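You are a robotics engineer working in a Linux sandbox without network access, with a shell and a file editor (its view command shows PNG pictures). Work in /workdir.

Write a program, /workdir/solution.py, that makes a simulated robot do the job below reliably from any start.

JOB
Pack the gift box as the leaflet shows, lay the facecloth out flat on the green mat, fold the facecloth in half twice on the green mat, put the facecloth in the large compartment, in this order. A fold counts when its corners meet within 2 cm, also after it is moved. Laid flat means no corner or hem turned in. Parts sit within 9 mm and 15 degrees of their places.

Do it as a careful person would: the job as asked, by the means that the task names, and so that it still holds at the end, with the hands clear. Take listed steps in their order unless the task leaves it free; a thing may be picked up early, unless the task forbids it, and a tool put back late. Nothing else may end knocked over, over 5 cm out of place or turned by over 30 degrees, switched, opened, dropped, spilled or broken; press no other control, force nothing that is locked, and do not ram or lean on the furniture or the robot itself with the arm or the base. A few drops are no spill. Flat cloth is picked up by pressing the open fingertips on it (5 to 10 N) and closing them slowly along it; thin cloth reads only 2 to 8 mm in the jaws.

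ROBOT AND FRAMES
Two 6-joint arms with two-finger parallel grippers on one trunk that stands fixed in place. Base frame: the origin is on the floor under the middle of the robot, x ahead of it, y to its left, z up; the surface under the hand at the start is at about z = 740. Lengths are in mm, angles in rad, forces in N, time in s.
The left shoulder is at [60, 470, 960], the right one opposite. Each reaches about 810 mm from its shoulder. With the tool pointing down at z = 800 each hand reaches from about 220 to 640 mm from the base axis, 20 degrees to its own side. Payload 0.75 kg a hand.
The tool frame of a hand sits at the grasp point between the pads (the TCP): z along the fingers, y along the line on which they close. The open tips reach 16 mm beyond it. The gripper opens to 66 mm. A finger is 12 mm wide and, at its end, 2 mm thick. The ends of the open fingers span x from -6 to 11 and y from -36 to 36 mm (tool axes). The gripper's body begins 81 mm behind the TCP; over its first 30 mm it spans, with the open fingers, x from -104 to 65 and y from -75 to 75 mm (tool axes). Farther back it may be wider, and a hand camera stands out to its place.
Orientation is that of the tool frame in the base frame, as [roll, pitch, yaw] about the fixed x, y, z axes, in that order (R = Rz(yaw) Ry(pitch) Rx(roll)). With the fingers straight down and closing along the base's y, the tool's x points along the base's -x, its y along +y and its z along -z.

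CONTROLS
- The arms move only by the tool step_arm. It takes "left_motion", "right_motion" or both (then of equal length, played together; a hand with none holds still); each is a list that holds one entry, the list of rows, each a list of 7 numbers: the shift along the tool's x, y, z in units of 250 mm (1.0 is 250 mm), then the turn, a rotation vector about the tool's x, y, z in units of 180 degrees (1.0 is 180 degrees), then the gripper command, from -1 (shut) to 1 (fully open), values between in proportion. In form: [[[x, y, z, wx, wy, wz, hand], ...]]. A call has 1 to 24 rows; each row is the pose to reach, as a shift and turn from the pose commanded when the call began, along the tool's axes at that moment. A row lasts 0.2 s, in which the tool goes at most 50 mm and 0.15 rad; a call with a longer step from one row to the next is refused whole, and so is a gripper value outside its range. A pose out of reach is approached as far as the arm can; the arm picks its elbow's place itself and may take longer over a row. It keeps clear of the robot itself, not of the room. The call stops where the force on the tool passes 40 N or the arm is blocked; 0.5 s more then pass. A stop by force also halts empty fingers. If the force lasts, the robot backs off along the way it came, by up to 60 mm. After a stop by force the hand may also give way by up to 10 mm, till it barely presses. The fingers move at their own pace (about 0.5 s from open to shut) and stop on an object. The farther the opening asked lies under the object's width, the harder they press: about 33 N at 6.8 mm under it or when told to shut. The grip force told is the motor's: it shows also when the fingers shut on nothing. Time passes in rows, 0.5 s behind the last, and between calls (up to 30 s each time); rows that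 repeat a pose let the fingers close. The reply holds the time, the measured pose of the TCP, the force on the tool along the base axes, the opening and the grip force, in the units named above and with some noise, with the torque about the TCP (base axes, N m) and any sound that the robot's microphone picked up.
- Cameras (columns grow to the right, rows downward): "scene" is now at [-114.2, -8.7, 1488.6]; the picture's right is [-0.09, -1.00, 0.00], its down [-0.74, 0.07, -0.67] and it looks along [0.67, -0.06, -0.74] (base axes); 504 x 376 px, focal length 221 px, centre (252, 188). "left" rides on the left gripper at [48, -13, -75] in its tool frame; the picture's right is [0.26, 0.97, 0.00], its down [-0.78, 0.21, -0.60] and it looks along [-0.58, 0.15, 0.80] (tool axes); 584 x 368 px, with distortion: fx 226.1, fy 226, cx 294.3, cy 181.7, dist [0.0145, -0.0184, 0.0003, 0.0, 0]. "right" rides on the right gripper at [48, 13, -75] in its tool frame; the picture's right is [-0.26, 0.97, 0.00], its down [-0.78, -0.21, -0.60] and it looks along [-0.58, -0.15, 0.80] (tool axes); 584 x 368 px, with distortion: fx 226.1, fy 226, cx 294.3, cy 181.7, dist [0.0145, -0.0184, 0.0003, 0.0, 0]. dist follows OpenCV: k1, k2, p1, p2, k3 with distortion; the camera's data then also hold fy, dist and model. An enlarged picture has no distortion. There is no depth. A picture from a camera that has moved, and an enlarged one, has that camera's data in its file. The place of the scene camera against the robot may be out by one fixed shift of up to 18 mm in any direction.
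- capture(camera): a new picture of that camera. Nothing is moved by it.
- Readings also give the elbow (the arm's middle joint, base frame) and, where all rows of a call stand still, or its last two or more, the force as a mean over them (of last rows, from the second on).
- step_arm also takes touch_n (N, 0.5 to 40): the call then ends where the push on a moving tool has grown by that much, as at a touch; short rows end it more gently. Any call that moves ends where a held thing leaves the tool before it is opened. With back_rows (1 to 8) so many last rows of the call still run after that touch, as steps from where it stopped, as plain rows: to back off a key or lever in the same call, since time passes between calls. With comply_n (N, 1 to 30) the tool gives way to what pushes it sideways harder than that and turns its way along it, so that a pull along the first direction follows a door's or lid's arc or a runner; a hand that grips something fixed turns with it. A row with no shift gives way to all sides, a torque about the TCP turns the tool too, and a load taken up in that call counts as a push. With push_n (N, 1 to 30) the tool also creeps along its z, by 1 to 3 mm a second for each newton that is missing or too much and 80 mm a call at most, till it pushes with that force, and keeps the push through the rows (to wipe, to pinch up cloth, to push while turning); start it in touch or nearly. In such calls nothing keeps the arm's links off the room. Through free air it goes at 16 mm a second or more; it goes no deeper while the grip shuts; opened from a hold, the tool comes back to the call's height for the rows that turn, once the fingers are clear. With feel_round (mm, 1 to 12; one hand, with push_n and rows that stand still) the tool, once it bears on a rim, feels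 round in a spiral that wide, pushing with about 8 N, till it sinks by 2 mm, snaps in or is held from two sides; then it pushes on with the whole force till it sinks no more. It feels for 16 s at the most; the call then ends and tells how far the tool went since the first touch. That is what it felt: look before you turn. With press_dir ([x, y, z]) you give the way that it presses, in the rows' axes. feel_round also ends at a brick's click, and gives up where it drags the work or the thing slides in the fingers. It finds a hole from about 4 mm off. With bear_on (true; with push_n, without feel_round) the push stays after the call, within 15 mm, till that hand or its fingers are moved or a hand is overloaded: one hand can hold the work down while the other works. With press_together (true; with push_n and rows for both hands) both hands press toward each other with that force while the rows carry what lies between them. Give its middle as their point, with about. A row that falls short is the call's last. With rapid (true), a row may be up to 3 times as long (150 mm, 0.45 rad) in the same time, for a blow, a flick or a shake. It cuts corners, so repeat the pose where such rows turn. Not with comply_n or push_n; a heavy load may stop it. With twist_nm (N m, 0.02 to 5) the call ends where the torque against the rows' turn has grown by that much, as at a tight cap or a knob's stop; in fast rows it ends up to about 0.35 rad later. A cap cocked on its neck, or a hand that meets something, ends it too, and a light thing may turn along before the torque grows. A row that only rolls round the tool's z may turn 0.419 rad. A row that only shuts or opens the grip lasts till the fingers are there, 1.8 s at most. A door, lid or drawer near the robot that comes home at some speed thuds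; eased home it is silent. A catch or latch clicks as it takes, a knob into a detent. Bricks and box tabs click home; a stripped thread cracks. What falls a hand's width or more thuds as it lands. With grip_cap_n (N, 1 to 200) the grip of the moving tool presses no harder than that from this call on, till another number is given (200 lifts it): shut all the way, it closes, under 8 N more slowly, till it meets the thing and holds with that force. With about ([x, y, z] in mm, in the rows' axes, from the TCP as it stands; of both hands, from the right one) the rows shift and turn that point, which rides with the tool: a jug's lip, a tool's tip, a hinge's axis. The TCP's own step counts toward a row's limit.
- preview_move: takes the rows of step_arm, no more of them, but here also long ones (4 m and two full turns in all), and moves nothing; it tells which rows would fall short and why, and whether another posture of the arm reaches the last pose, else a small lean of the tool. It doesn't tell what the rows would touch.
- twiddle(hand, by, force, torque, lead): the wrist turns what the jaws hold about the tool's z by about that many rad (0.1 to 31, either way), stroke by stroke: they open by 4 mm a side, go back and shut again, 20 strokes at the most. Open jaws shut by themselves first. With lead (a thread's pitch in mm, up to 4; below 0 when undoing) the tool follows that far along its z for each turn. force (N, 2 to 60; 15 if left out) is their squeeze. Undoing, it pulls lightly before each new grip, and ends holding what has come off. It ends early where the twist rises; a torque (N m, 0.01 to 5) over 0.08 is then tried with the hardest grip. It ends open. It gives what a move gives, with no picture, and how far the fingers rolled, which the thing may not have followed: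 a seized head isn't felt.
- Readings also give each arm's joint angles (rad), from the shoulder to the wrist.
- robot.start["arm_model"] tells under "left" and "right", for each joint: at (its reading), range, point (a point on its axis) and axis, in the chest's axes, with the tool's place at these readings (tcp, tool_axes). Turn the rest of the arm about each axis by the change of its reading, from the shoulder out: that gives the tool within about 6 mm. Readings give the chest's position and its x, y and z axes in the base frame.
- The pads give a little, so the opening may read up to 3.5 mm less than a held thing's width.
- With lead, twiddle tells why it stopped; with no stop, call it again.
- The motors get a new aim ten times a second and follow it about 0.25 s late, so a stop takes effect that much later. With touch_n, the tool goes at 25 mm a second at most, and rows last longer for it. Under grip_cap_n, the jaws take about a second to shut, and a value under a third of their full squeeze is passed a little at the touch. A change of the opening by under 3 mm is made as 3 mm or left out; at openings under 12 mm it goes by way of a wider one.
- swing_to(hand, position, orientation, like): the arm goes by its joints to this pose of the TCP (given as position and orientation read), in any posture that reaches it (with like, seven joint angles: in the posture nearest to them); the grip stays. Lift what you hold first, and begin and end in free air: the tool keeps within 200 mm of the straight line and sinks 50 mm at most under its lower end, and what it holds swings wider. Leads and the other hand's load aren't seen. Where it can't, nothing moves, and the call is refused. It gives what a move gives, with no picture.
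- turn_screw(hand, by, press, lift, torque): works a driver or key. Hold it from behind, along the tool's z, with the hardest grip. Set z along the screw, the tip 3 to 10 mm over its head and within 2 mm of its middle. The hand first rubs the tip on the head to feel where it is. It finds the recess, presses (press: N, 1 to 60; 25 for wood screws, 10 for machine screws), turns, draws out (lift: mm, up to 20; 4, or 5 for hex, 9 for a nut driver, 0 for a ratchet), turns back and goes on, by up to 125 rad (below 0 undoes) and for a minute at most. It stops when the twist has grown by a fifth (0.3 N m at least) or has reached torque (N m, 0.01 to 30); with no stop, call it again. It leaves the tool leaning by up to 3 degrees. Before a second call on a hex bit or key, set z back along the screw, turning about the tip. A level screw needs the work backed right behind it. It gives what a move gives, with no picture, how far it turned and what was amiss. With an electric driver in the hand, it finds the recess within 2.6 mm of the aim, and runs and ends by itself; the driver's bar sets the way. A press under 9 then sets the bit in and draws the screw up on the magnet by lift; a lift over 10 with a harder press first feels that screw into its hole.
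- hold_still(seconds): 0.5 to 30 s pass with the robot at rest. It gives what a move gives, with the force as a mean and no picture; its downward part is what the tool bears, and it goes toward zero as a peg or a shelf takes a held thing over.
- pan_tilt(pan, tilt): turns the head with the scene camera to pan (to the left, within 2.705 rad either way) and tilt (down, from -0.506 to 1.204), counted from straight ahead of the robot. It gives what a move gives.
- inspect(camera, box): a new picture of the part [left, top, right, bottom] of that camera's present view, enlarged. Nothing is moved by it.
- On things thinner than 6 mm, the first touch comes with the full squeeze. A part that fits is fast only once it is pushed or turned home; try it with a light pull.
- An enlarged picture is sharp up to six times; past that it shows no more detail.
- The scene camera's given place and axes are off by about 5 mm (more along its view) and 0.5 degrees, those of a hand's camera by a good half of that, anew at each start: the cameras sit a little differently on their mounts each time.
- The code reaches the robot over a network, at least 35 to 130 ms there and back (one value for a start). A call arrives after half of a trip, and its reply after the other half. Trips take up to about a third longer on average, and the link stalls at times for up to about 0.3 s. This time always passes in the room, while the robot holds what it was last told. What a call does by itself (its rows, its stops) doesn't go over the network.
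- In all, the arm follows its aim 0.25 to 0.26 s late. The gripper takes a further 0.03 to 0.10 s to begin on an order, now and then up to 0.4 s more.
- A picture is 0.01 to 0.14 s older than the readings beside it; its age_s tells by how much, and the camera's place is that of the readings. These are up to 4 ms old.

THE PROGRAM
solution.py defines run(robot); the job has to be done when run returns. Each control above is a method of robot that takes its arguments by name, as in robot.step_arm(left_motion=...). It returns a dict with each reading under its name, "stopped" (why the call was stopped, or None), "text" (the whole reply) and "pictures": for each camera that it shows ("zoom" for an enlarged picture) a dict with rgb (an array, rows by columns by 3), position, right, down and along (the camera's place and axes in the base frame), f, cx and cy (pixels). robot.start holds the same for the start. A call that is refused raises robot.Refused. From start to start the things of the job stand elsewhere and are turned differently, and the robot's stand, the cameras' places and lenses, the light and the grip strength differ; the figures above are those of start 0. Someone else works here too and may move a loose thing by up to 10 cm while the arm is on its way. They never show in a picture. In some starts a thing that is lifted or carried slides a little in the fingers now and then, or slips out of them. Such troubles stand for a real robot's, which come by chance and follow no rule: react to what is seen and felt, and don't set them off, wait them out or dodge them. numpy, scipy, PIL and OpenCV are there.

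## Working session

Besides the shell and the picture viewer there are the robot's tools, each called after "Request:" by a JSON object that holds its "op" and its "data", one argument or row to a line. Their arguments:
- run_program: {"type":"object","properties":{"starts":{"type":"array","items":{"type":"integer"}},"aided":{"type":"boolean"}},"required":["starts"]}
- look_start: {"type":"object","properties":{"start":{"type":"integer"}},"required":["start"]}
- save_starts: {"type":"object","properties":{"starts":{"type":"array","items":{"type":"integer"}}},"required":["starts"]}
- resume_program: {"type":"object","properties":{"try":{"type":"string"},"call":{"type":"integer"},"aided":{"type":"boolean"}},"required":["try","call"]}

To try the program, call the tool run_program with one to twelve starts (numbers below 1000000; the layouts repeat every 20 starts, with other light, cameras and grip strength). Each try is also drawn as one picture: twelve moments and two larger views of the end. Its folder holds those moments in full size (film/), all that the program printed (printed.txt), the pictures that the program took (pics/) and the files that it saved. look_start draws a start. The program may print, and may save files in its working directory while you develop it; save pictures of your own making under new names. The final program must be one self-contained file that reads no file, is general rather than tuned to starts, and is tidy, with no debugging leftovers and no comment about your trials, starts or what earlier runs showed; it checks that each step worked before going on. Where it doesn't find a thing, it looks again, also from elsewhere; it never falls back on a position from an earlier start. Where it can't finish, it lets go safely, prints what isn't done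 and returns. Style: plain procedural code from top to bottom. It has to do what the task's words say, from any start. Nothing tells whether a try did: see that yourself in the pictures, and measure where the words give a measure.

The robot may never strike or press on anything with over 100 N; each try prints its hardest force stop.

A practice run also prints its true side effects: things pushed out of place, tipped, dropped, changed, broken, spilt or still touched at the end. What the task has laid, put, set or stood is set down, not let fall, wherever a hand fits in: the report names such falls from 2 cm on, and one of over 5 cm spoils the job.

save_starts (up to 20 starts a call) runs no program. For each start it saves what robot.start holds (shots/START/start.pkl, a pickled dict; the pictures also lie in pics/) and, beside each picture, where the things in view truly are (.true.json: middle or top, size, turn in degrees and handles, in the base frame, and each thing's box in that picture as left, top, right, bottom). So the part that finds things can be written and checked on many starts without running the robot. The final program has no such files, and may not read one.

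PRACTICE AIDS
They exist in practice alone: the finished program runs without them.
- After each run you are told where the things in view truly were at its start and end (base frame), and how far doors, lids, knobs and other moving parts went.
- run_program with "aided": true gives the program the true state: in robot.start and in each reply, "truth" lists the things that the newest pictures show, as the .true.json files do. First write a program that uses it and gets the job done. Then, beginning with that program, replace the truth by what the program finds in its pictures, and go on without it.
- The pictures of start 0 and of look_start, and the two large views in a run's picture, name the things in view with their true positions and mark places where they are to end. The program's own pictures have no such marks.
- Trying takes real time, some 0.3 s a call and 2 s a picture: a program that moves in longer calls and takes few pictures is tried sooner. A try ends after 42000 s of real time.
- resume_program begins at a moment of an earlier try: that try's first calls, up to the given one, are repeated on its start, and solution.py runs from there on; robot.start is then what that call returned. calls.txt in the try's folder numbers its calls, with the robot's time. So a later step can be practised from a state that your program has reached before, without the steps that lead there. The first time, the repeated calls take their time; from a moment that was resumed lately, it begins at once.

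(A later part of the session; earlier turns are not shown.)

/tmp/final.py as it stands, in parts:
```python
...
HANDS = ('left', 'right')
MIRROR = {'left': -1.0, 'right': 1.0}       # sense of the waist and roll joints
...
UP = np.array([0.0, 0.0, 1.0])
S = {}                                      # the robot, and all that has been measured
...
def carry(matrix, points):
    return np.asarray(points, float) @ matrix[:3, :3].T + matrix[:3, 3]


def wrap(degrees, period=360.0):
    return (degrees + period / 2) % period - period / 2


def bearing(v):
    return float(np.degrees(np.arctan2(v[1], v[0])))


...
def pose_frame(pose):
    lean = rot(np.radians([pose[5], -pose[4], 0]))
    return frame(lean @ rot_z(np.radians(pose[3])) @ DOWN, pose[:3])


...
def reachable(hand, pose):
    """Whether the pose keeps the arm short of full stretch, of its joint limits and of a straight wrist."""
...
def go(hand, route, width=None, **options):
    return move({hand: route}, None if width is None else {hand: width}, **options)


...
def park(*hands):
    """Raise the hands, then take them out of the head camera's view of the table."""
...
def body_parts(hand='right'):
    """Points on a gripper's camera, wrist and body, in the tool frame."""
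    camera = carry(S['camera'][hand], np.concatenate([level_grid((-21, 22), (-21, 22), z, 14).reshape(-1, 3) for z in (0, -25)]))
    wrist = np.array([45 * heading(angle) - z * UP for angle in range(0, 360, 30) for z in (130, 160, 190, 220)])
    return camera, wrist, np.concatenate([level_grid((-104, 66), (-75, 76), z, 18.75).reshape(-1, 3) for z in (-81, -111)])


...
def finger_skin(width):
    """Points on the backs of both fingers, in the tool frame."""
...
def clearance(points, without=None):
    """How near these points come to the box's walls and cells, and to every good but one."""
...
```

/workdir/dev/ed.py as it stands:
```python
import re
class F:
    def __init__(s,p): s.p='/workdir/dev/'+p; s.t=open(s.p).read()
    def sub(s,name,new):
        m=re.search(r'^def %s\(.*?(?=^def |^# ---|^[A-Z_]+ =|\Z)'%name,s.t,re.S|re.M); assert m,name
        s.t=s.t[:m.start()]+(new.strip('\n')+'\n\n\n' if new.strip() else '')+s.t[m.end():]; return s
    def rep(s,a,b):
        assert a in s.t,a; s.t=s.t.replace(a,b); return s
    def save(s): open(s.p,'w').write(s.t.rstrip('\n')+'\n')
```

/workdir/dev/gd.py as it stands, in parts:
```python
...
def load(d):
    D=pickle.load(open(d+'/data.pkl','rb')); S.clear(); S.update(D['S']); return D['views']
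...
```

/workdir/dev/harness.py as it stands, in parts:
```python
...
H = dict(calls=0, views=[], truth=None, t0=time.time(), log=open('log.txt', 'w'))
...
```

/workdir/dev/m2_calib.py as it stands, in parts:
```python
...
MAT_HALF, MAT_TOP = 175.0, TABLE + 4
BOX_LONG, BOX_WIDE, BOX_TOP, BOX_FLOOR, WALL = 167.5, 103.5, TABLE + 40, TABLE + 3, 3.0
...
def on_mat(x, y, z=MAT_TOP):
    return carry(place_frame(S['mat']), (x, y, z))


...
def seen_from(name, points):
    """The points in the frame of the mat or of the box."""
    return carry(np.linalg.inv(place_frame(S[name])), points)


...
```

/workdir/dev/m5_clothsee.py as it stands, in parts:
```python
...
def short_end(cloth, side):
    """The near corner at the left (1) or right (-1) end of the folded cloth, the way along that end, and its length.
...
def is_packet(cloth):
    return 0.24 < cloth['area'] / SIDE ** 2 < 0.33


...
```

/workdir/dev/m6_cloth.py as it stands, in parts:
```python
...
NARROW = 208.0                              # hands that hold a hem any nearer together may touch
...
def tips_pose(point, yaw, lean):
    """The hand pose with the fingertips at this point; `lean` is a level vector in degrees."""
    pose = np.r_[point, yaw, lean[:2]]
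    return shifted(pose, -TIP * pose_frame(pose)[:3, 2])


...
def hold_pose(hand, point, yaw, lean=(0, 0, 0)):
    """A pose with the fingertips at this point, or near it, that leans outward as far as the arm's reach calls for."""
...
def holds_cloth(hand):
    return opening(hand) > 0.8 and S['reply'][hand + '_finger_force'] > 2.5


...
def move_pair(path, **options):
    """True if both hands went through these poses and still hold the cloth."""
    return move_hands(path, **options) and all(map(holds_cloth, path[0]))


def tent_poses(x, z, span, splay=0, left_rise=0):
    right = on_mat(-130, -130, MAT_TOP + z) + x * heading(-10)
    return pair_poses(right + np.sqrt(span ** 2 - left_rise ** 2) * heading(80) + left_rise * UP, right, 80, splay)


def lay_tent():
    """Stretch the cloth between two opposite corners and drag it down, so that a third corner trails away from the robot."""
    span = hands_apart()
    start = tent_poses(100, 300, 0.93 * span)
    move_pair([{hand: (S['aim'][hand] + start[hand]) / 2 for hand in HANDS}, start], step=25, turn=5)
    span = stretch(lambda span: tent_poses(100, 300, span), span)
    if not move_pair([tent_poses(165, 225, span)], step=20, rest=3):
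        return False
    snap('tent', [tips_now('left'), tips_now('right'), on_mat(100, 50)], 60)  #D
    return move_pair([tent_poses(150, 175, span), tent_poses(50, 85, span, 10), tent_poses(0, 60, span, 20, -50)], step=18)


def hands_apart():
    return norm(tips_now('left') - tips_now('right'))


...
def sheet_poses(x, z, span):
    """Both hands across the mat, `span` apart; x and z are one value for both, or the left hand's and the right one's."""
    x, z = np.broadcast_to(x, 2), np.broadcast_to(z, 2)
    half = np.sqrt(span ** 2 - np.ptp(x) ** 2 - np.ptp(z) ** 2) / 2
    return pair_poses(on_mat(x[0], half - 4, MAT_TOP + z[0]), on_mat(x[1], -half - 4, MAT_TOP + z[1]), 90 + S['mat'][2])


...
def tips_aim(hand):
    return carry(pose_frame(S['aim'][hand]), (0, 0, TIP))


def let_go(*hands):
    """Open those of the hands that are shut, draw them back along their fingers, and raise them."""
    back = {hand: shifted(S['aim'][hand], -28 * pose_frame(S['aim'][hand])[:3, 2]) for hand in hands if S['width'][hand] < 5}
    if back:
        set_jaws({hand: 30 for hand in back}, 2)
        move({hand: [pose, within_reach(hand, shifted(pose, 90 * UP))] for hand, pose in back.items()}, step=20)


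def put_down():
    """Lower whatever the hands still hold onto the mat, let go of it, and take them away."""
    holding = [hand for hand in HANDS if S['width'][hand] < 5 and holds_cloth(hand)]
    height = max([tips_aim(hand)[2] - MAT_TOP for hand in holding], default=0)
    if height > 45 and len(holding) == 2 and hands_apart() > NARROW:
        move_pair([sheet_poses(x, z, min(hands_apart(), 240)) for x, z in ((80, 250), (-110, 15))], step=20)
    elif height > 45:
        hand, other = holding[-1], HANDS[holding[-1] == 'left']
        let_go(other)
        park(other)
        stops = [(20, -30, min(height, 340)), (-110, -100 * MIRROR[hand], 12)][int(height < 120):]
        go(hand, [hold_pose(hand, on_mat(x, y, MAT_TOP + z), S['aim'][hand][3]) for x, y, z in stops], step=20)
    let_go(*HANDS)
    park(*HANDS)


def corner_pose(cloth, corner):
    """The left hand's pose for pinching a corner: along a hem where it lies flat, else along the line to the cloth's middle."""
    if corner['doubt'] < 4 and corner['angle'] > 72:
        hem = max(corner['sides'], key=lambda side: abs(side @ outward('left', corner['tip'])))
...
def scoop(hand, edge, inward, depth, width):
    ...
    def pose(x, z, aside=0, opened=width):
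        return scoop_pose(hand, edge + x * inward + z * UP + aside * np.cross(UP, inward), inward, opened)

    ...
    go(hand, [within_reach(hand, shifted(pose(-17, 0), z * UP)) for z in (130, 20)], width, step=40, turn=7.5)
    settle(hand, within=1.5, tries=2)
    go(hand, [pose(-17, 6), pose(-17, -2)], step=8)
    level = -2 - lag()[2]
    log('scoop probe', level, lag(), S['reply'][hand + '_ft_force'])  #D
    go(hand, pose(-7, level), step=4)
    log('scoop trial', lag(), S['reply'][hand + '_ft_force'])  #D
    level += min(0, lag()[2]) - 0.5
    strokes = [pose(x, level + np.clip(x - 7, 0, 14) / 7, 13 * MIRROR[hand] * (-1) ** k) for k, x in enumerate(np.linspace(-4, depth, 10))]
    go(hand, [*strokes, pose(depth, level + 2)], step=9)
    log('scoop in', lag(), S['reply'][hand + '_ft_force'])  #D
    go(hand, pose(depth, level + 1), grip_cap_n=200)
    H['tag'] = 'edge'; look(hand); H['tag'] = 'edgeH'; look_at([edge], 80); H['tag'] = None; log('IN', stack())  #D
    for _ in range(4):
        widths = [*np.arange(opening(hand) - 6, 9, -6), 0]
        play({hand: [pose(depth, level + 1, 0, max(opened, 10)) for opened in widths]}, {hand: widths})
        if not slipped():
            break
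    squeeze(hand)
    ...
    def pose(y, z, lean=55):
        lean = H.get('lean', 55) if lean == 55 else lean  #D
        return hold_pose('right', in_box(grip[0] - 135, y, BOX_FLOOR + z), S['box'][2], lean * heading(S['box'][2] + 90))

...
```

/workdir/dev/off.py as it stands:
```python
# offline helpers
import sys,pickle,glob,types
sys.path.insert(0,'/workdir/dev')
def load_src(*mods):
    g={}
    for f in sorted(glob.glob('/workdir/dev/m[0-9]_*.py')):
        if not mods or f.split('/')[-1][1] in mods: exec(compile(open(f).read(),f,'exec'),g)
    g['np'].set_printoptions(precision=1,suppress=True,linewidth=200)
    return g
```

```bash
cd /workdir/dev; cat > t47.py <<'E'
# corner positions (relative to L2) on the mat and in the box; which pair is the widest
from off import *
globals().update(load_src())
M,B=[],[]
for d in [d for r in sys.argv[1].split(',') for d in sorted(glob.glob(f'/workdir/runs/{r}_start*'))]:
    D=pickle.load(open(d+'/data.pkl','rb')); m=None
    for v in D['views']:
        if 'facecloth' not in v['truth'] or v['box'] is None: continue
        S['box']=v['box']; c=seen_from('box',v['truth']['facecloth']['own_corners'])
        if v['tag']=='fold2': o=np.argsort(c[:,2]); m=c[o]-c[o][1]
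        if v['tag']=='stowed' and m is not None:
            b=c[o]-c[o][1]
            if distance.pdist(m[:,:2]).max()<18.5 and distance.pdist(b[:,:2]).max()<26:
                M.append(m); B.append(b); q=distance.squareform(distance.pdist(b[:,:2])); i,j=np.unravel_index(q.argmax(),q.shape)
                print(d.split('start')[1].rjust(2),'M',np.round(m[[0,2,3],:2]).astype(int).tolist(),'B',np.round(b[[0,2,3],:2]).astype(int).tolist(),'%.0f L%d-L%d'%(q.max(),i+1,j+1))
            m=None
np.set_printoptions(precision=1,suppress=True)
for X in (M,B): X=np.array(X); print(len(X),'mean',X.mean(0)[[0,2,3]].ravel(),'sd',X.std(0)[[0,2,3]].ravel())
E
python3 t47.py 051; python3 t47.py 050 | tail -2; cd ..; grep -h -A1 "LAYERS" runs/051_start*/log.txt | grep -B1 "SPREAD box" | sed 's/\[[0-9]* [0-9]*s [0-9]*r\]//; s/, /,/g; s/hidden.*//' | grep -v '^--' | paste - - | cut -c1-220
```

```text
 1 M [[8, -6], [1, -9], [7, 3]] B [[4, 6], [0, -2], [2, 13]] 15 L3-L4
10 M [[6, -4], [2, -11], [6, 3]] B [[14, 5], [-1, -4], [-1, 12]] 17 L1-L3
13 M [[7, -6], [2, -8], [4, 4]] B [[3, 3], [3, -3], [1, 13]] 16 L3-L4
14 M [[6, -5], [1, -6], [5, 5]] B [[4, 4], [1, -3], [-2, 13]] 16 L3-L4
17 M [[6, -2], [-3, -6], [1, 6]] B [[11, 6], [-3, -1], [-7, 17]] 21 L1-L4
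17 M [[9, -3], [0, -7], [6, 4]] B [[-3, 10], [4, -11], [10, 2]] 22 L1-L3
19 M [[11, -5], [4, -6], [6, 6]] B [[8, 10], [5, -2], [6, 11]] 13 L3-L4
19 M [[7, -7], [1, -11], [6, 2]] B [[1, 6], [3, -7], [6, 6]] 13 L3-L4
 3 M [[5, -3], [3, -8], [4, 2]] B [[3, 4], [5, -4], [3, 11]] 15 L3-L4
 4 M [[-6, 7], [-7, -5], [-3, 9]] B [[-4, -2], [-3, -11], [-4, 7]] 18 L3-L4
 4 M [[9, -5], [-3, -5], [2, 7]] B [[5, 4], [-6, 3], [-5, 19]] 20 L2-L4
 5 M [[3, -2], [4, -1], [5, 7]] B [[9, 8], [1, 1], [-3, 15]] 15 L2-L4
 9 M [[10, -4], [2, -6], [6, 4]] B [[13, 3], [1, -1], [-2, 15]] 19 L1-L4
13 mean [ 6.2 -3.5 -3.8  0.6 -6.8  6.7  4.2  4.8 14.1] sd [4.1 3.4 1.5 3.  2.6 1.5 2.7 2.  1.5]
13 mean [ 5.2  5.2 -3.8  0.8 -3.5  6.5  0.3 11.8 13.8] sd [5.4 3.1 2.8 3.2 4.  1.3 4.8 4.5 2.4]
18 mean [ 6.9 -2.1 -3.6 -1.1 -3.6  6.8  2.9  6.7 15.6] sd [4.5 3.3 1.6 2.8 3.9 3.6 3.5 2.5 2. ]
18 mean [ 5.9  3.9 -4.1 -1.9  1.2  7.  -3.  15.6 15. ] sd [5.5 5.  2.7 3.  5.1 4.1 3.7 4.8 2.5]
 LAYERS [[-13,3,20],[-11,-12,16],[-8,3,22]] true [[-7,-4,2],[-11,-10,7],[-11,-12,13],[-9,3,19]] 	 SPREAD box 15.7 3d 18 xy 15
 LAYERS [[-8,-10,14],[-6,6,20]] true [[7,0,2],[-7,-6,7],[-8,-10,13],[-8,6,20]] 	 SPREAD box 16.0 3d 24 xy 17
 LAYERS [[-14,-8,10],[-9,-18,2]] true [[7,3,2],[-9,-19,2],[3,-9,5],[-14,-10,9]] 	 SPREAD box inf 3d 27 xy 27
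 LAYERS [[-9,-10,8],[-8,4,23]] true [[-6,-6,2],[-9,-9,8],[-6,-12,13],[-8,4,20]] 	 SPREAD box 14.0 3d 21 xy 16
 LAYERS [[2,0,26],[4,-16,16]] true [[8,-8,2],[4,-12,8],[5,-15,14],[2,1,24]] 	 SPREAD box 15.6 3d 25 xy 16
 LAYERS [[-13,-2,6],[-8,12,22],[-8,-10,16],[-6,-4,2]] true [[-5,-2,2],[-13,-1,6],[-6,-9,12],[-8,11,19]] 	 SPREAD box 21.0 3d 22 xy 20
 LAYERS [[-2,8,22],[1,-8,14]] true [[16,-2,2],[5,-8,6],[2,-9,11],[-2,9,18]] 	 SPREAD box 16.9 3d 26 xy 21
 LAYERS [[2,16,2],[6,7,5],[12,-2,10],[16,10,20]] true [[4,17,2],[7,7,6],[11,-4,14],[17,9,19]] 	 SPREAD box 20.1 3d 25 xy 22
 LAYERS [[-4,-8,5],[0,-10,12],[2,4,20]] true [[5,1,2],[-3,-9,5],[2,-11,11],[3,2,20]] 	 SPREAD box 14.6 3d 20 xy 13
 LAYERS [[-10,49,5],[-8,45,2],[-8,39,5],[4,-9,6],[7,-15,14],[8,-1,23]] true [[6,-3,2],[5,-9,7],[8,-16,14],[11,-3,22]] 	 SPREAD box 66.2 3d 21 xy 13
 LAYERS [[-9,-12,8],[-7,-1,23],[-4,-16,14],[-4,-10,2]] true [[-6,-8,3],[-9,-12,9],[-4,-16,14],[-6,-1,20]] 	 SPREAD box 15.7 3d 18 xy 15
 LAYERS [[-4,-17,14],[-4,0,23],[-2,-8,2]] true [[0,-7,2],[-4,-9,7],[-3,-18,12],[-4,0,22]] 	 SPREAD box 17.5 3d 22 xy 18
 LAYERS [[-10,-10,14],[-10,6,20],[-5,-14,6]] true [[0,-10,2],[-5,-14,7],[-11,-11,14],[-10,5,18]] 	 SPREAD box 19.5 3d 24 xy 20
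 LAYERS [[-2,2,22],[2,-12,14]] true [[11,-6,2],[2,-14,5],[3,-13,11],[-1,1,20]] 	 SPREAD box 14.8 3d 23 xy 15
 LAYERS [[-4,5,22],[-1,-11,12]] true [[12,-7,3],[-1,-10,5],[0,-11,12],[-3,5,20]] 	 SPREAD box 16.3 3d 26 xy 19
```

```bash
cd /workdir; rm -f v/a.png; ls runs | grep start8; python3 - <<'E'
import pickle,glob,numpy as np
from PIL import Image
d=sorted(glob.glob('/workdir/runs/030_start8'))[0]
import sys; sys.path.insert(0,'dev')
D=pickle.load(open(d+'/data.pkl','rb'))
vs=[v for v in D['views'] if v['view']['name']=='left']
print(len(vs),[v['call'] for v in vs])
W=Image.new('RGB',(584*2,368*2))
for k,v in enumerate(vs[:4]): W.paste(Image.fromarray(v['view']['rgb']),(584*(k%2),368*(k//2)))
W.save('v/a.png')
E
head -20 runs/030_start8/log.txt | cut -c1-200
```

```text
030_start8
7 [10, 12, 14, 16, 18, 20, 22]
[22 28s 27r] Traceback (most recent call last):
  File "solution.py", line 2097, in run
    experiment(begin(robot))
    ~~~~~~~~~~^^^^^^^^^^^^^^
  File "solution.py", line 2141, in experiment
    calib_or_resume(resumed)
    ~~~~~~~~~~~~~~~^^^^^^^^^
  File "solution.py", line 2107, in calib_or_resume
    log('calib', calibrate()); set_gauge(); ckpt('cal')
                 ~~~~~~~~~^^
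  File "solution.py", line 770, in calibrate
    raise RuntimeError(f'the {hand} hand could not be calibrated')
RuntimeError: the left hand could not be calibrated

[22 28s 27r] end
```

View /workdir/v/a.png

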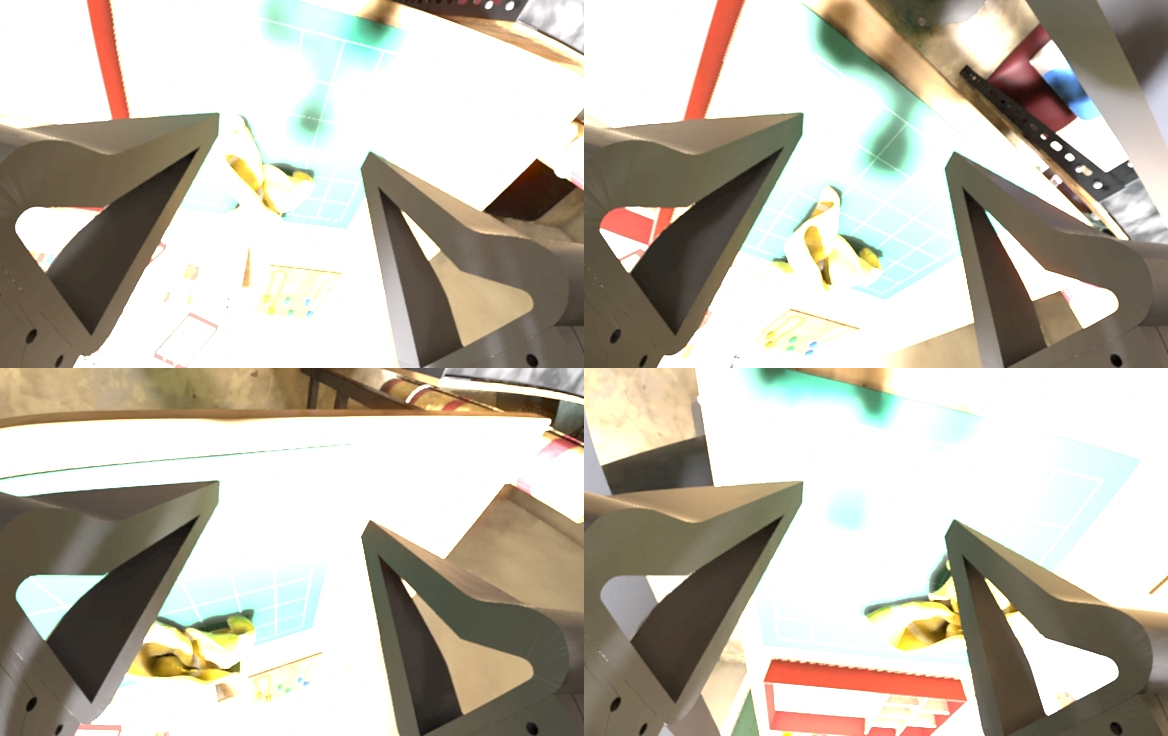

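```bash
cd /workdir; rm -f v/a.png; python3 - <<'E'
import pickle,glob,numpy as np,re
from PIL import Image
rows=[]
for d in sorted(glob.glob('shots/*'),key=lambda d:int(d.split('/')[1])):
    s=pickle.load(open(d+'/start.pkl','rb'))
    rows.append((d.split('/')[1],[(int(np.median(s['pictures'][c]['rgb'][...,1])),int(100*np.mean(s['pictures'][c]['rgb'][...,1]>250))) for c in ('scene','left','right')]))
for r in rows: print(r[0],*r[1],end=' | ')
W=Image.new('RGB',(584*3,376))
s=pickle.load(open('shots/8/start.pkl','rb'))
for k,c in enumerate(('scene','left','right')): W.paste(Image.fromarray(s['pictures'][c]['rgb']),(584*k,0))
W.resize((1314,282)).save('v/a.png')
print(s['pictures']['left'].keys())
E
```

```text
0 (73, 1) (116, 0) (68, 0) | 1 (63, 3) (96, 0) (91, 0) | 2 (60, 0) (93, 0) (75, 0) | 3 (65, 0) (88, 0) (59, 0) | 4 (68, 0) (110, 2) (79, 2) | 5 (56, 0) (74, 0) (61, 0) | 6 (61, 0) (70, 0) (69, 0) | 7 (69, 0) (89, 0) (59, 0) | 8 (71, 0) (254, 58) (54, 0) | 9 (67, 0) (83, 0) (82, 2) | 10 (68, 0) (102, 0) (72, 0) | 11 (74, 0) (117, 0) (82, 0) | 12 (78, 4) (113, 14) (83, 0) | 13 (65, 3) (101, 4) (91, 0) | 14 (72, 1) (137, 10) (78, 0) | 15 (59, 0) (102, 0) (77, 0) | 16 (70, 0) (120, 0) (75, 2) | 17 (72, 2) (86, 6) (90, 1) | 18 (77, 3) (124, 0) (88, 8) | 19 (81, 0) (152, 18) (78, 9) | 28 (63, 0) (108, 1) (98, 1) | 48 (92, 3) (120, 6) (91, 0) | 68 (73, 0) (103, 0) (78, 0) | 88 (65, 0) (83, 0) (96, 0) | 101 (111, 8) (107, 0) (88, 0) | 122 (61, 2) (72, 0) (79, 8) | 143 (72, 1) (96, 4) (61, 0) | 164 (70, 0) (91, 0) (73, 0) | 185 (59, 0) (100, 1) (74, 0) | 206 (85, 2) (96, 5) (72, 0) | 227 (59, 0) (72, 9) (74, 0) | 249 (69, 1) (122, 5) (90, 0) | 270 (90, 0) (111, 8) (74, 0) | 291 (76, 3) (124, 0) (72, 0) | 312 (65, 1) (103, 13) (72, 0) | 333 (69, 1) (83, 0) (65, 1) | 354 (73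, 0) (123, 2) (70, 0) | 375 (57, 0) (93, 0) (94, 9) | 396 (57, 0) (83, 0) (84, 0) | 417 (52, 0) (55, 0) (90, 0) | dict_keys(['position', 'right', 'down', 'along', 'f', 'cx', 'cy', 'fy', 'dist', 'model', 'age_s', 'rgb'])
```

View /workdir/v/a.png

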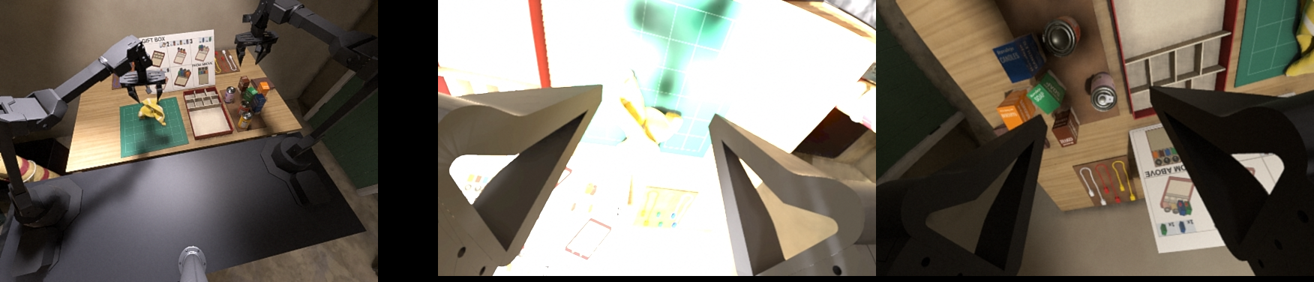

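Request:
{"op": "save_starts", "data": {
  "starts": [500,501,502,503,504,505,506,507,508,509,510,511,512,513,514,515,516,517,518,519]
}}

```text
shots/500: start.pkl, pics/000_scene.true.json, pics/000_right.true.json, pics/000_left.true.json
shots/501: start.pkl, pics/000_scene.true.json, pics/000_right.true.json, pics/000_left.true.json
shots/502: start.pkl, pics/000_scene.true.json, pics/000_right.true.json, pics/000_left.true.json
shots/503: start.pkl, pics/000_scene.true.json, pics/000_right.true.json, pics/000_left.true.json
shots/504: start.pkl, pics/000_scene.true.json, pics/000_right.true.json, pics/000_left.true.json
shots/505: start.pkl, pics/000_scene.true.json, pics/000_right.true.json, pics/000_left.true.json
shots/506: start.pkl, pics/000_scene.true.json, pics/000_right.true.json, pics/000_left.true.json
shots/507: start.pkl, pics/000_scene.true.json, pics/000_right.true.json, pics/000_left.true.json
shots/508: start.pkl, pics/000_scene.true.json, pics/000_right.true.json, pics/000_left.true.json
shots/509: start.pkl, pics/000_scene.true.json, pics/000_right.true.json, pics/000_left.true.json
shots/510: start.pkl, pics/000_scene.true.json, pics/000_right.true.json, pics/000_left.true.json
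shots/511: start.pkl, pics/000_scene.true.json, pics/000_right.true.json, pics/000_left.true.json
shots/512: start.pkl, pics/000_scene.true.json, pics/000_right.true.json, pics/000_left.true.json
shots/513: start.pkl, pics/000_scene.true.json, pics/000_right.true.json, pics/000_left.true.json
shots/514: start.pkl, pics/000_scene.true.json, pics/000_right.true.json, pics/000_left.true.json
shots/515: start.pkl, pics/000_scene.true.json, pics/000_right.true.json, pics/000_left.true.json
shots/516: start.pkl, pics/000_scene.true.json, pics/000_right.true.json, pics/000_left.true.json
shots/517: start.pkl, pics/000_scene.true.json, pics/000_right.true.json, pics/000_left.true.json
shots/518: start.pkl, pics/000_scene.true.json, pics/000_right.true.json, pics/000_left.true.json
shots/519: start.pkl, pics/000_scene.true.json, pics/000_right.true.json, pics/000_left.true.json
```

Request:
{"op": "save_starts", "data": {
  "starts": [520,521,522,523,524,525,526,527,528,529,530,531,532,533,534,535,536,537,538,539]
}}

```text
shots/520: start.pkl, pics/000_scene.true.json, pics/000_right.true.json, pics/000_left.true.json
shots/521: start.pkl, pics/000_scene.true.json, pics/000_right.true.json, pics/000_left.true.json
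shots/522: start.pkl, pics/000_scene.true.json, pics/000_right.true.json, pics/000_left.true.json
shots/523: start.pkl, pics/000_scene.true.json, pics/000_right.true.json, pics/000_left.true.json
shots/524: start.pkl, pics/000_scene.true.json, pics/000_right.true.json, pics/000_left.true.json
shots/525: start.pkl, pics/000_scene.true.json, pics/000_right.true.json, pics/000_left.true.json
shots/526: start.pkl, pics/000_scene.true.json, pics/000_right.true.json, pics/000_left.true.json
shots/527: start.pkl, pics/000_scene.true.json, pics/000_right.true.json, pics/000_left.true.json
shots/528: start.pkl, pics/000_scene.true.json, pics/000_right.true.json, pics/000_left.true.json
shots/529: start.pkl, pics/000_scene.true.json, pics/000_right.true.json, pics/000_left.true.json
shots/530: start.pkl, pics/000_scene.true.json, pics/000_right.true.json, pics/000_left.true.json
shots/531: start.pkl, pics/000_scene.true.json, pics/000_right.true.json, pics/000_left.true.json
shots/532: start.pkl, pics/000_scene.true.json, pics/000_right.true.json, pics/000_left.true.json
shots/533: start.pkl, pics/000_scene.true.json, pics/000_right.true.json, pics/000_left.true.json
shots/534: start.pkl, pics/000_scene.true.json, pics/000_right.true.json, pics/000_left.true.json
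shots/535: start.pkl, pics/000_scene.true.json, pics/000_right.true.json, pics/000_left.true.json
shots/536: start.pkl, pics/000_scene.true.json, pics/000_right.true.json, pics/000_left.true.json
shots/537: start.pkl, pics/000_scene.true.json, pics/000_right.true.json, pics/000_left.true.json
shots/538: start.pkl, pics/000_scene.true.json, pics/000_right.true.json, pics/000_left.true.json
shots/539: start.pkl, pics/000_scene.true.json, pics/000_right.true.json, pics/000_left.true.json
```

Request:
{"op": "save_starts", "data": {
  "starts": [540,541,542,543,544,545,546,547,548,549,550,551,552,553,554,555,556,557,558,559]
}}

```text
shots/540: start.pkl, pics/000_scene.true.json, pics/000_right.true.json, pics/000_left.true.json
shots/541: start.pkl, pics/000_scene.true.json, pics/000_right.true.json, pics/000_left.true.json
shots/542: start.pkl, pics/000_scene.true.json, pics/000_right.true.json, pics/000_left.true.json
shots/543: start.pkl, pics/000_scene.true.json, pics/000_right.true.json, pics/000_left.true.json
shots/544: start.pkl, pics/000_scene.true.json, pics/000_right.true.json, pics/000_left.true.json
shots/545: start.pkl, pics/000_scene.true.json, pics/000_right.true.json, pics/000_left.true.json
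shots/546: start.pkl, pics/000_scene.true.json, pics/000_right.true.json, pics/000_left.true.json
shots/547: start.pkl, pics/000_scene.true.json, pics/000_right.true.json, pics/000_left.true.json
shots/548: start.pkl, pics/000_scene.true.json, pics/000_right.true.json, pics/000_left.true.json
shots/549: start.pkl, pics/000_scene.true.json, pics/000_right.true.json, pics/000_left.true.json
shots/550: start.pkl, pics/000_scene.true.json, pics/000_right.true.json, pics/000_left.true.json
shots/551: start.pkl, pics/000_scene.true.json, pics/000_right.true.json, pics/000_left.true.json
shots/552: start.pkl, pics/000_scene.true.json, pics/000_right.true.json, pics/000_left.true.json
shots/553: start.pkl, pics/000_scene.true.json, pics/000_right.true.json, pics/000_left.true.json
shots/554: start.pkl, pics/000_scene.true.json, pics/000_right.true.json, pics/000_left.true.json
shots/555: start.pkl, pics/000_scene.true.json, pics/000_right.true.json, pics/000_left.true.json
shots/556: start.pkl, pics/000_scene.true.json, pics/000_right.true.json, pics/000_left.true.json
shots/557: start.pkl, pics/000_scene.true.json, pics/000_right.true.json, pics/000_left.true.json
shots/558: start.pkl, pics/000_scene.true.json, pics/000_right.true.json, pics/000_left.true.json
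shots/559: start.pkl, pics/000_scene.true.json, pics/000_right.true.json, pics/000_left.true.json
```

```bash
cd /workdir; rm -f v/a.png; python3 - <<'E'
import pickle,glob,numpy as np,re
from PIL import Image, ImageDraw
rows=[]
for d in sorted(glob.glob('shots/*'),key=lambda d:int(d.split('/')[1])):
    s=pickle.load(open(d+'/start.pkl','rb'))
    for c in ('scene','left','right'):
        g=s['pictures'][c]['rgb']
        rows.append((float(np.mean(g[...,1]>250)),float(np.percentile(g[...,1],90)),d.split('/')[1],c,g))
rows.sort(key=lambda r:-r[0]); print([(r[2],r[3][0],round(r[0],2)) for r in rows[:14]])
dark=sorted(rows,key=lambda r:r[1])[:4]; print([(r[2],r[3][0],r[1]) for r in dark])
W=Image.new('RGB',(330*4,215*3))
for k,r in enumerate(rows[:8]+dark):
    i=Image.fromarray(r[4]).resize((330,215)); ImageDraw.Draw(i).text((3,3),r[2]+r[3],fill=(255,0,255)); W.paste(i,(330*(k%4),215*(k//4)))
W.save('v/a.png')
E
```

```text
[('8', 'l', 0.59), ('19', 'l', 0.19), ('510', 'l', 0.18), ('536', 'l', 0.18), ('551', 'l', 0.17), ('545', 'l', 0.16), ('516', 'l', 0.15), ('12', 'l', 0.15), ('508', 'r', 0.15), ('558', 'l', 0.14), ('523', 'l', 0.14), ('526', 'l', 0.14), ('312', 'l', 0.13), ('521', 'l', 0.13)]
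[('417', 's', 127.0), ('548', 'r', 129.0), ('549', 's', 131.0), ('396', 's', 131.0)]
```

View /workdir/v/a.png

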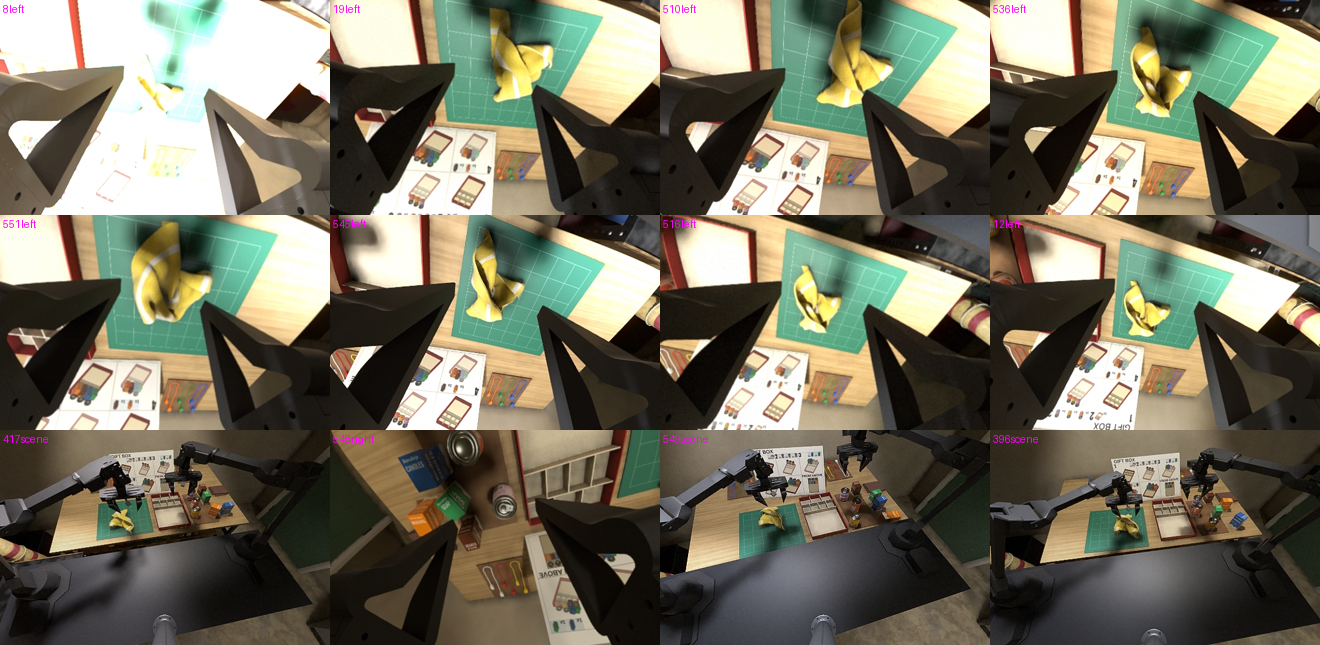

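```bash
cd /workdir/dev; cp m6_cloth.py m6_cloth.051.bak; cat > /tmp/e.py <<'E'
from ed import F
f=F('m6_cloth.py')
f.sub('put_down','''def put_down():
    """Lower whatever the hands still hold onto the mat, let go of it, and take them away, the upper one first."""
    holding = [hand for hand in HANDS if S['width'][hand] < 5 and holds_cloth(hand)]
    height = max([tips_aim(hand)[2] - MAT_TOP for hand in holding], default=0)
    if height > 45 and len(holding) == 2 and hands_apart() > NARROW:
        move_pair([sheet_poses(x, z, min(hands_apart(), 240)) for x, z in ((80, 250), (-110, 15))], step=20)
    elif height > 45 or len(holding) == 1:
        hand, other = holding[-1], HANDS[holding[-1] == 'left']
        let_go(other)
        park(other)
        if height > 45:
            stops = [(20, -30, min(height, 340)), (-110, -100 * MIRROR[hand], 12)][int(height < 120):]
            go(hand, [hold_pose(hand, on_mat(x, y, MAT_TOP + z), S['aim'][hand][3]) for x, y, z in stops], step=20)
    for hand in sorted(HANDS, key=lambda hand: -S['aim'][hand][2]) if hands_apart() < NARROW + 20 else ():
        let_go(hand)
        park(hand)
    let_go(*HANDS)
    park(*HANDS)
''')
f.rep('''    span = hands_apart()
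    start = tent_poses(100, 300, 0.93 * span)
''','''    span = hands_apart()
    if 0.93 * span < NARROW:
        return False
    start = tent_poses(100, 300, 0.93 * span)
''')
f.rep('''    strokes = [pose(x, level + np.clip(x - 7, 0, 14) / 7, 13 * MIRROR[hand] * (-1) ** k) for k, x in enumerate(np.linspace(-4, depth, 10))]
''','''    strokes = [pose(x, level + np.clip(x - 7, 0, 14) / 7, 13 * MIRROR[hand] * (-1) ** k) for k, x in enumerate(np.linspace(-4, depth, 10))]
    if hand == 'right' and H.get('saw'): strokes = [pose(x, level + np.clip(x - 7, 0, 14) / 7, a) for a, x in zip(H['saw'], np.linspace(-4, depth, len(H['saw'])))]  #D
''')
f.save()
E
PYTHONPATH=. python3 /tmp/e.py; grep -h "stretch" ../runs/05[01]_start*/log.txt | wc -l; grep -h -A1 "take_lowest_corner -> True" ../runs/05[01]_start*/log.txt | grep stretch | awk '{print int($NF)}' | sort -n | tr '\n' ' '; grep -h "TAKE right" ../runs/051_start*/log.txt | cut -c1-150
```

```text
221
173 186 195 202 238 271 291 298 302 311 312 313 320 330 338 340 346 354 357 358 362 367 368 369 371 371 371 372 375 376 377 378 378 378 378 378 378 379 380 380 382 383 383 383 383 384 384 384 384 384 384 384 384 384 385 385 385 385 385 385 386 386 386 387 387 387 387 387 387 388 388 388 388 388 389 390 390 390 390 391 391 391 392 392 392 393 393 393 394 394 394 395 395 [391 672s 2933r] TAKE right 9.4 stayed 0.0 53.86161904548715 43.37950172257307 [[-136, -2, 69], [-145, 1, 77], [-149, 2, 90], [-150, 23, 99]]
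[292 475s 2000r] TAKE right 9.3 stayed 0.0 54.23007839313728 43.02665130439524 [[-139, 23, 76], [-156, 23, 85], [-155, 17, 97], [-153, 34, 103]]
[182 318s 1243r] TAKE right 4.6 stayed 1.0 42.43246302286106 21.17993072241481 [[-153, -10, 7], [-158, -6, 9], [-158, -3, 72], [-154, 13, 88]]
[202 357s 1348r] TAKE right 6.1 stayed 1.0 29.333028186970175 14.669832276772592 [[-153, -8, 11], [-156, 10, 63], [-163, 2, 77], [-160, 15, 87]]
[222 395s 1468r] TAKE right 7.0 stayed 0.0 38.666105034066106 26.705458548141873 [[-136, 30, 67], [-148, 27, 70], [-153, 14, 77], [-146, 18, 95]]
[405 776s 3510r] TAKE right 4.9 stayed 1.0 39.484830959219465 15.9450843535795 [[-144, -10, 4], [-150, -16, 15], [-148, -14, 77], [-152, 2, 91]]
[425 815s 3631r] TAKE right 9.9 stayed 0.0 44.79913169356657 42.180783202480725 [[-133, 15, 58], [-135, 8, 59], [-144, -14, 75], [-161, -1, 87]]
[193 344s 1383r] TAKE right 9.4 stayed 0.0 50.789381518891254 43.080398236417366 [[-154, -5, 76], [-157, -4, 88], [-157, -5, 99], [-159, 12, 101]]
[194 331s 1289r] TAKE right 9.3 stayed 0.0 53.7857005427388 43.33418780860366 [[-150, 6, 78], [-156, 8, 93], [-155, 8, 105], [-157, 25, 108]]
[389 686s 3083r] TAKE right 9.3 stayed 0.0 52.94923372349008 45.805487083533876 [[-131, -15, 66], [-143, -12, 73], [-137, -11, 93], [-147, 18, 100]]
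[196 336s 1254r] TAKE right 9.5 stayed 0.0 53.04053610654748 45.00588107436321 [[-144, 20, 86], [-159, 16, 90], [-161, 29, 99], [-161, 15, 100]]
[480 847s 3829r] TAKE right 9.2 stayed 0.0 53.09328760464359 48.87179428263575 [[-139, 16, 73], [-143, 16, 87], [-138, 25, 102], [-143, 13, 102]]
[426 776s 3366r] TAKE right 6.5 stayed 1.0 40.17095349046689 15.22723940344479 [[-159, 0, 4], [-166, 0, 59], [-160, 10, 75], [-153, 22, 92]]
[446 816s 3508r] TAKE right 5.0 stayed 1.0 31.600434745776457 15.752609271031647 [[-172, -14, 3], [-161, 2, 3], [-164, 6, 83], [-161, 11, 92]]
[466 854s 3622r] TAKE right 7.0 stayed 0.44444445 39.42962366451373 44.79473255380545 [[-164, 3, 3], [-163, 10, 77], [-160, 8, 95], [-157, 11, 103]]
[199 364s 1405r] TAKE right 8.8 stayed 0.0 46.666427442919606 23.810277356832604 [[-154, 12, 67], [-165, 11, 74], [-162, 18, 88], [-156, 30, 93]]
[446 820s 3570r] TAKE right 9.2 stayed 0.0 50.02066079140022 33.138064784844666 [[-140, 20, 63], [-150, 23, 74], [-153, 22, 97], [-149, 31, 98]]
[184 347s 1398r] TAKE right 9.4 stayed 0.0 53.98064727936676 43.33997697178332 [[-141, 5, 60], [-144, 5, 67], [-155, 12, 93], [-157, 26, 96]]
[188 316s 1282r] TAKE right 9.2 stayed 0.0 56.45996886766492 42.45585952797777 [[-139, -6, 60], [-144, -5, 63], [-158, -3, 85], [-161, 20, 91]]
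[405 700s 3113r] TAKE right 9.2 stayed 0.0 50.05445064769235 41.66528141320931 [[-157, 10, 74], [-167, 17, 82], [-171, 16, 95], [-167, 31, 99]]
[183 318s 1253r] TAKE right 9.3 stayed 0.0 49.181263928484306 41.5966662302843 [[-146, -31, 82], [-161, -35, 89], [-157, -34, 96], [-156, -19, 104]]
[218 368s 1379r] TAKE right 9.2 stayed 0.0 52.70358172000132 43.11235900568385 [[-144, 12, 91], [-157, 9, 93], [-156, 11, 108], [-155, 24, 111]]
```

```bash
cd /workdir; for s in 12 18 1 17 19 3; do echo == $s; grep -h -B5 "TAKE right" runs/051_start$s/log.txt | grep -E "scoop|TAKE" | sed 's/\[[0-9]* [0-9]*s [0-9]*r\]//; s/  */ /g; s/\(\.[0-9]\)[0-9]*/\1/g' | cut -c1-62 | paste - - - - ; done; rm -f v/a.png; python3 dev/sheet.py 051 'edgeH?' 300 -4 12,18
```

```text
== 12
 scoop in [ 6. 0.4 -0.5] [6.1, 13.3, -3.7]	 TAKE right 4.6 stayed 1.0 42.4 21.1 [[-153, -10, 7], [-158, -	 scoop in [7.2 1. 1.1] [4.7, 11.9, -3.6]	 TAKE right 6.1 stayed 1.0 29.3 14.6 [[-153, -8, 11], [-156, 1
 scoop in [2.5 2. 2.2] [-3.5, -11.3, 2.4]	 TAKE right 7.0 stayed 0.0 38.6 26.7 [[-136, 30, 67], [-148, 2	 scoop in [ 2.7 -1.3 -3.7] [-5.1, -12.1, 2.9]	 TAKE right 4.9 stayed 1.0 39.4 15.9 [[-144, -10, 4], [-150, -
 scoop in [-1. 1.6 -1.8] [0.0, -1.7, 4.1]	 TAKE right 9.9 stayed 0.0 44.7 42.1 [[-133, 15, 58], [-135, 8		
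== 18
 scoop in [ 2.6 -0. 1. ] [-3.8, -11.5, 1.5]	 TAKE right 6.5 stayed 1.0 40.1 15.2 [[-159, 0, 4], [-166, 0, 	 scoop in [ 1.1 1.4 -1.8] [-4.3, -12.2, 2.3]	 TAKE right 5.0 stayed 1.0 31.6 15.7 [[-172, -14, 3], [-161, 2
 scoop in [0.5 2.2 1.2] [-4.2, -13.2, 2.8]	 TAKE right 7.0 stayed 0.4 39.4 44.7 [[-164, 3, 3], [-163, 10,		
== 1
 scoop in [-2.3 0.3 -1.3] [5.4, 8.8, -5.1]	 TAKE right 9.4 stayed 0.0 53.8 43.3 [[-136, -2, 69], [-145, 1		
== 17
 scoop in [-0.7 -3.3 -4.1] [1.1, 1.0, -4.2]	 TAKE right 9.5 stayed 0.0 53.0 45.0 [[-144, 20, 86], [-159, 1	 scoop in [ 1.8 -2.7 -1.2] [-4.5, -10.2, 3.0]	 TAKE right 9.2 stayed 0.0 53.0 48.8 [[-139, 16, 73], [-143, 1
== 19
 scoop in [ 2.4 -0.5 -0.7] [5.7, 12.1, -4.9]	 TAKE right 8.8 stayed 0.0 46.6 23.8 [[-154, 12, 67], [-165, 1	 scoop in [-2.3 -0.7 -3.1] [5.6, 12.3, -3.9]	 TAKE right 9.2 stayed 0.0 50.0 33.1 [[-140, 20, 63], [-150, 2
== 3
 scoop in [-3.3 1.9 -2.4] [-5.2, -6.9, 3.2]	 TAKE right 9.4 stayed 0.0 53.9 43.3 [[-141, 5, 60], [-144, 5,		
(1200, 1338)
```

View /workdir/v/a.png

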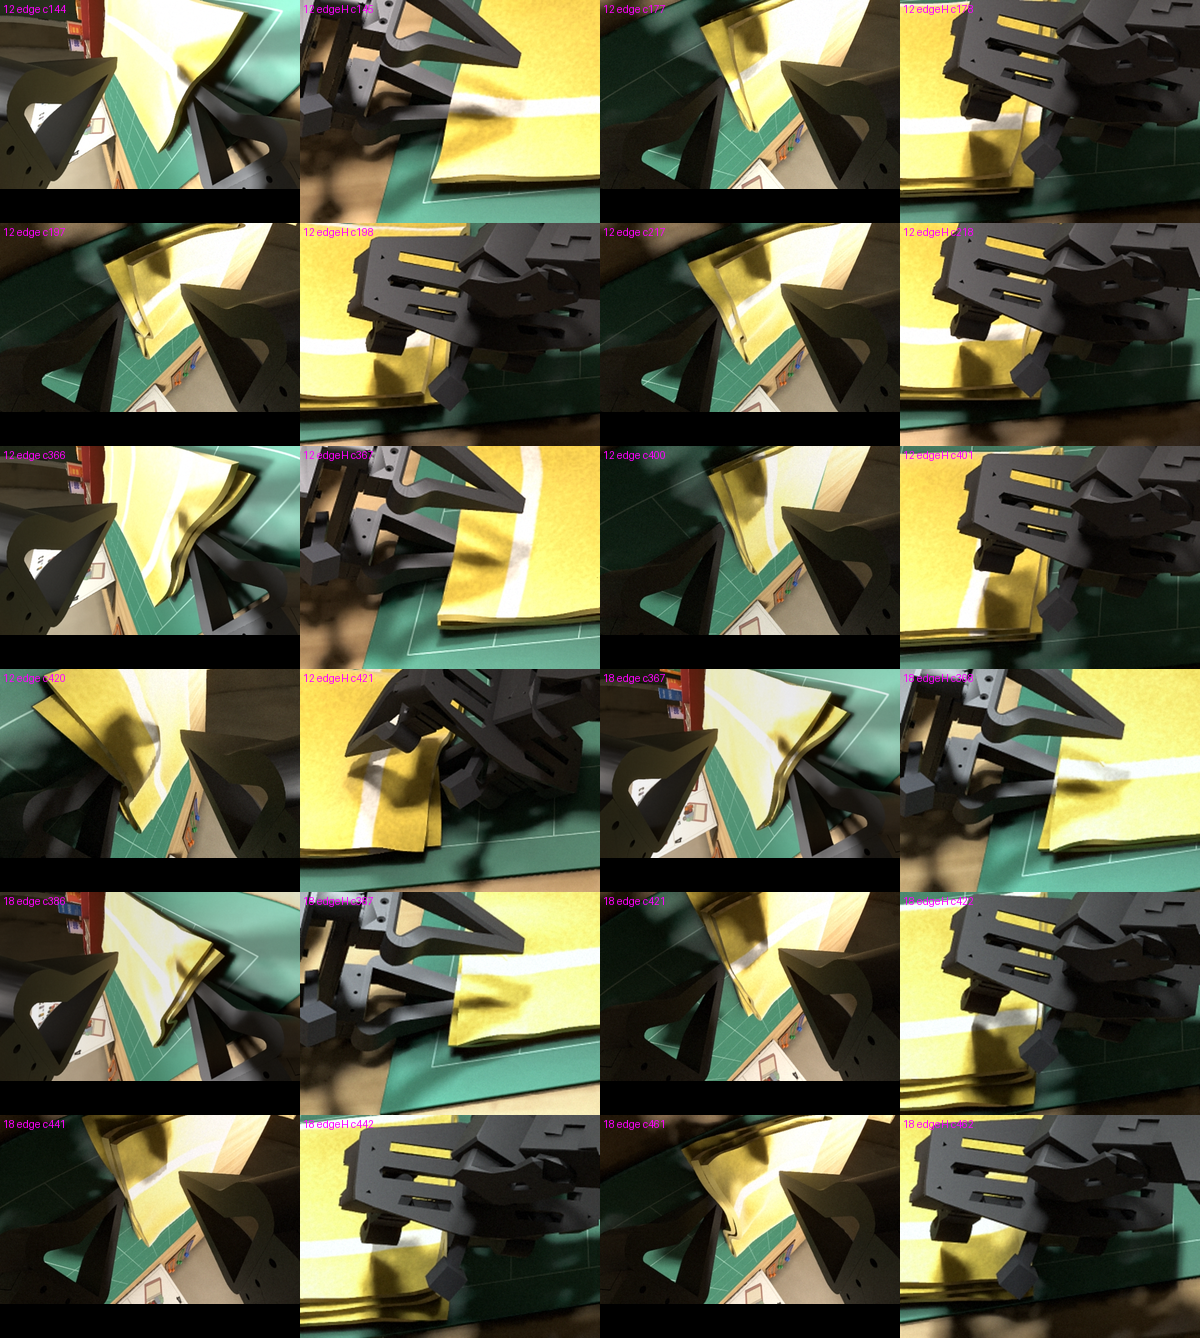

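```bash
cd /workdir/dev; cat > t48.py <<'E'
from off import *
globals().update(load_src())
np.set_printoptions(precision=0,suppress=True)
for d in [d for r in sys.argv[1].split(',') for d in sorted(glob.glob(f'/workdir/runs/{r}_start*'))]:
    D=pickle.load(open(d+'/data.pkl','rb')); S.update(D['S']); S['skin']={h:np.concatenate(body_parts(h)) for h in HANDS}
    f2=[v['call'] for v in D['views'] if v['tag']=='fold2']
    for t in D['tops']:
        if t['call'] in f2 and is_packet(t['cloth']):
            v=[v for v in D['views'] if v['call']==t['call']][0]; S['mat'],S['box']=v['mat'],v['box']
            corner,along,_=short_end(t['cloth'],-1); inward=-np.cross(along,UP); out=[]
            for tilt in (55,58,61):
                across=np.cos(np.radians(tilt))*inward+np.sin(np.radians(tilt))*UP
                ok=[x for x in range(-60,140,2) if all(reachable('right',tips_pose(corner+(53+a)*along+x*inward+27*across,wrap(bearing(inward)+90,180),tilt*inward)) for a in (-13,13))]
                out.append(max(ok,default=None))
            p=tips_pose(corner+53*along-17*inward+27*across,wrap(bearing(inward)+90,180),55*inward)
            print(d.split('start')[1].rjust(2),'corner',corner[:2],'boxy %.0f'%(seen_from('box',corner)[1]-BOX_WIDE),'yaw %.0f'%bearing(along),'matyaw %.0f'%S['mat'][2],'box',S['box'],'max depth',out,'clear %.0f'%clearance(carry(pose_frame(p),np.r_[S['skin']['right'],finger_skin(50)])) if S['goods'] else '')
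E
python3 t48.py 050,051
```

```text
 0 corner [291.  73.] boxy 195 yaw -1 matyaw 2 box [ 447. -224.    0.] max depth [106, 110, 110] clear 40
 0 corner [287.  72.] boxy 194 yaw -2 matyaw 2 box [ 447. -224.    0.] max depth [110, 114, 114] clear 37
 0 corner [291.  67.] boxy 189 yaw 2 matyaw 2 box [ 448. -224.    0.] max depth [106, 110, 110] clear 38Traceback (most recent call last):
  File "/workdir/dev/t48.py", line 7, in <module>
    for t in D['tops']:
             ~^^^^^^^^
TypeError: 'NoneType' object is not iterable
```

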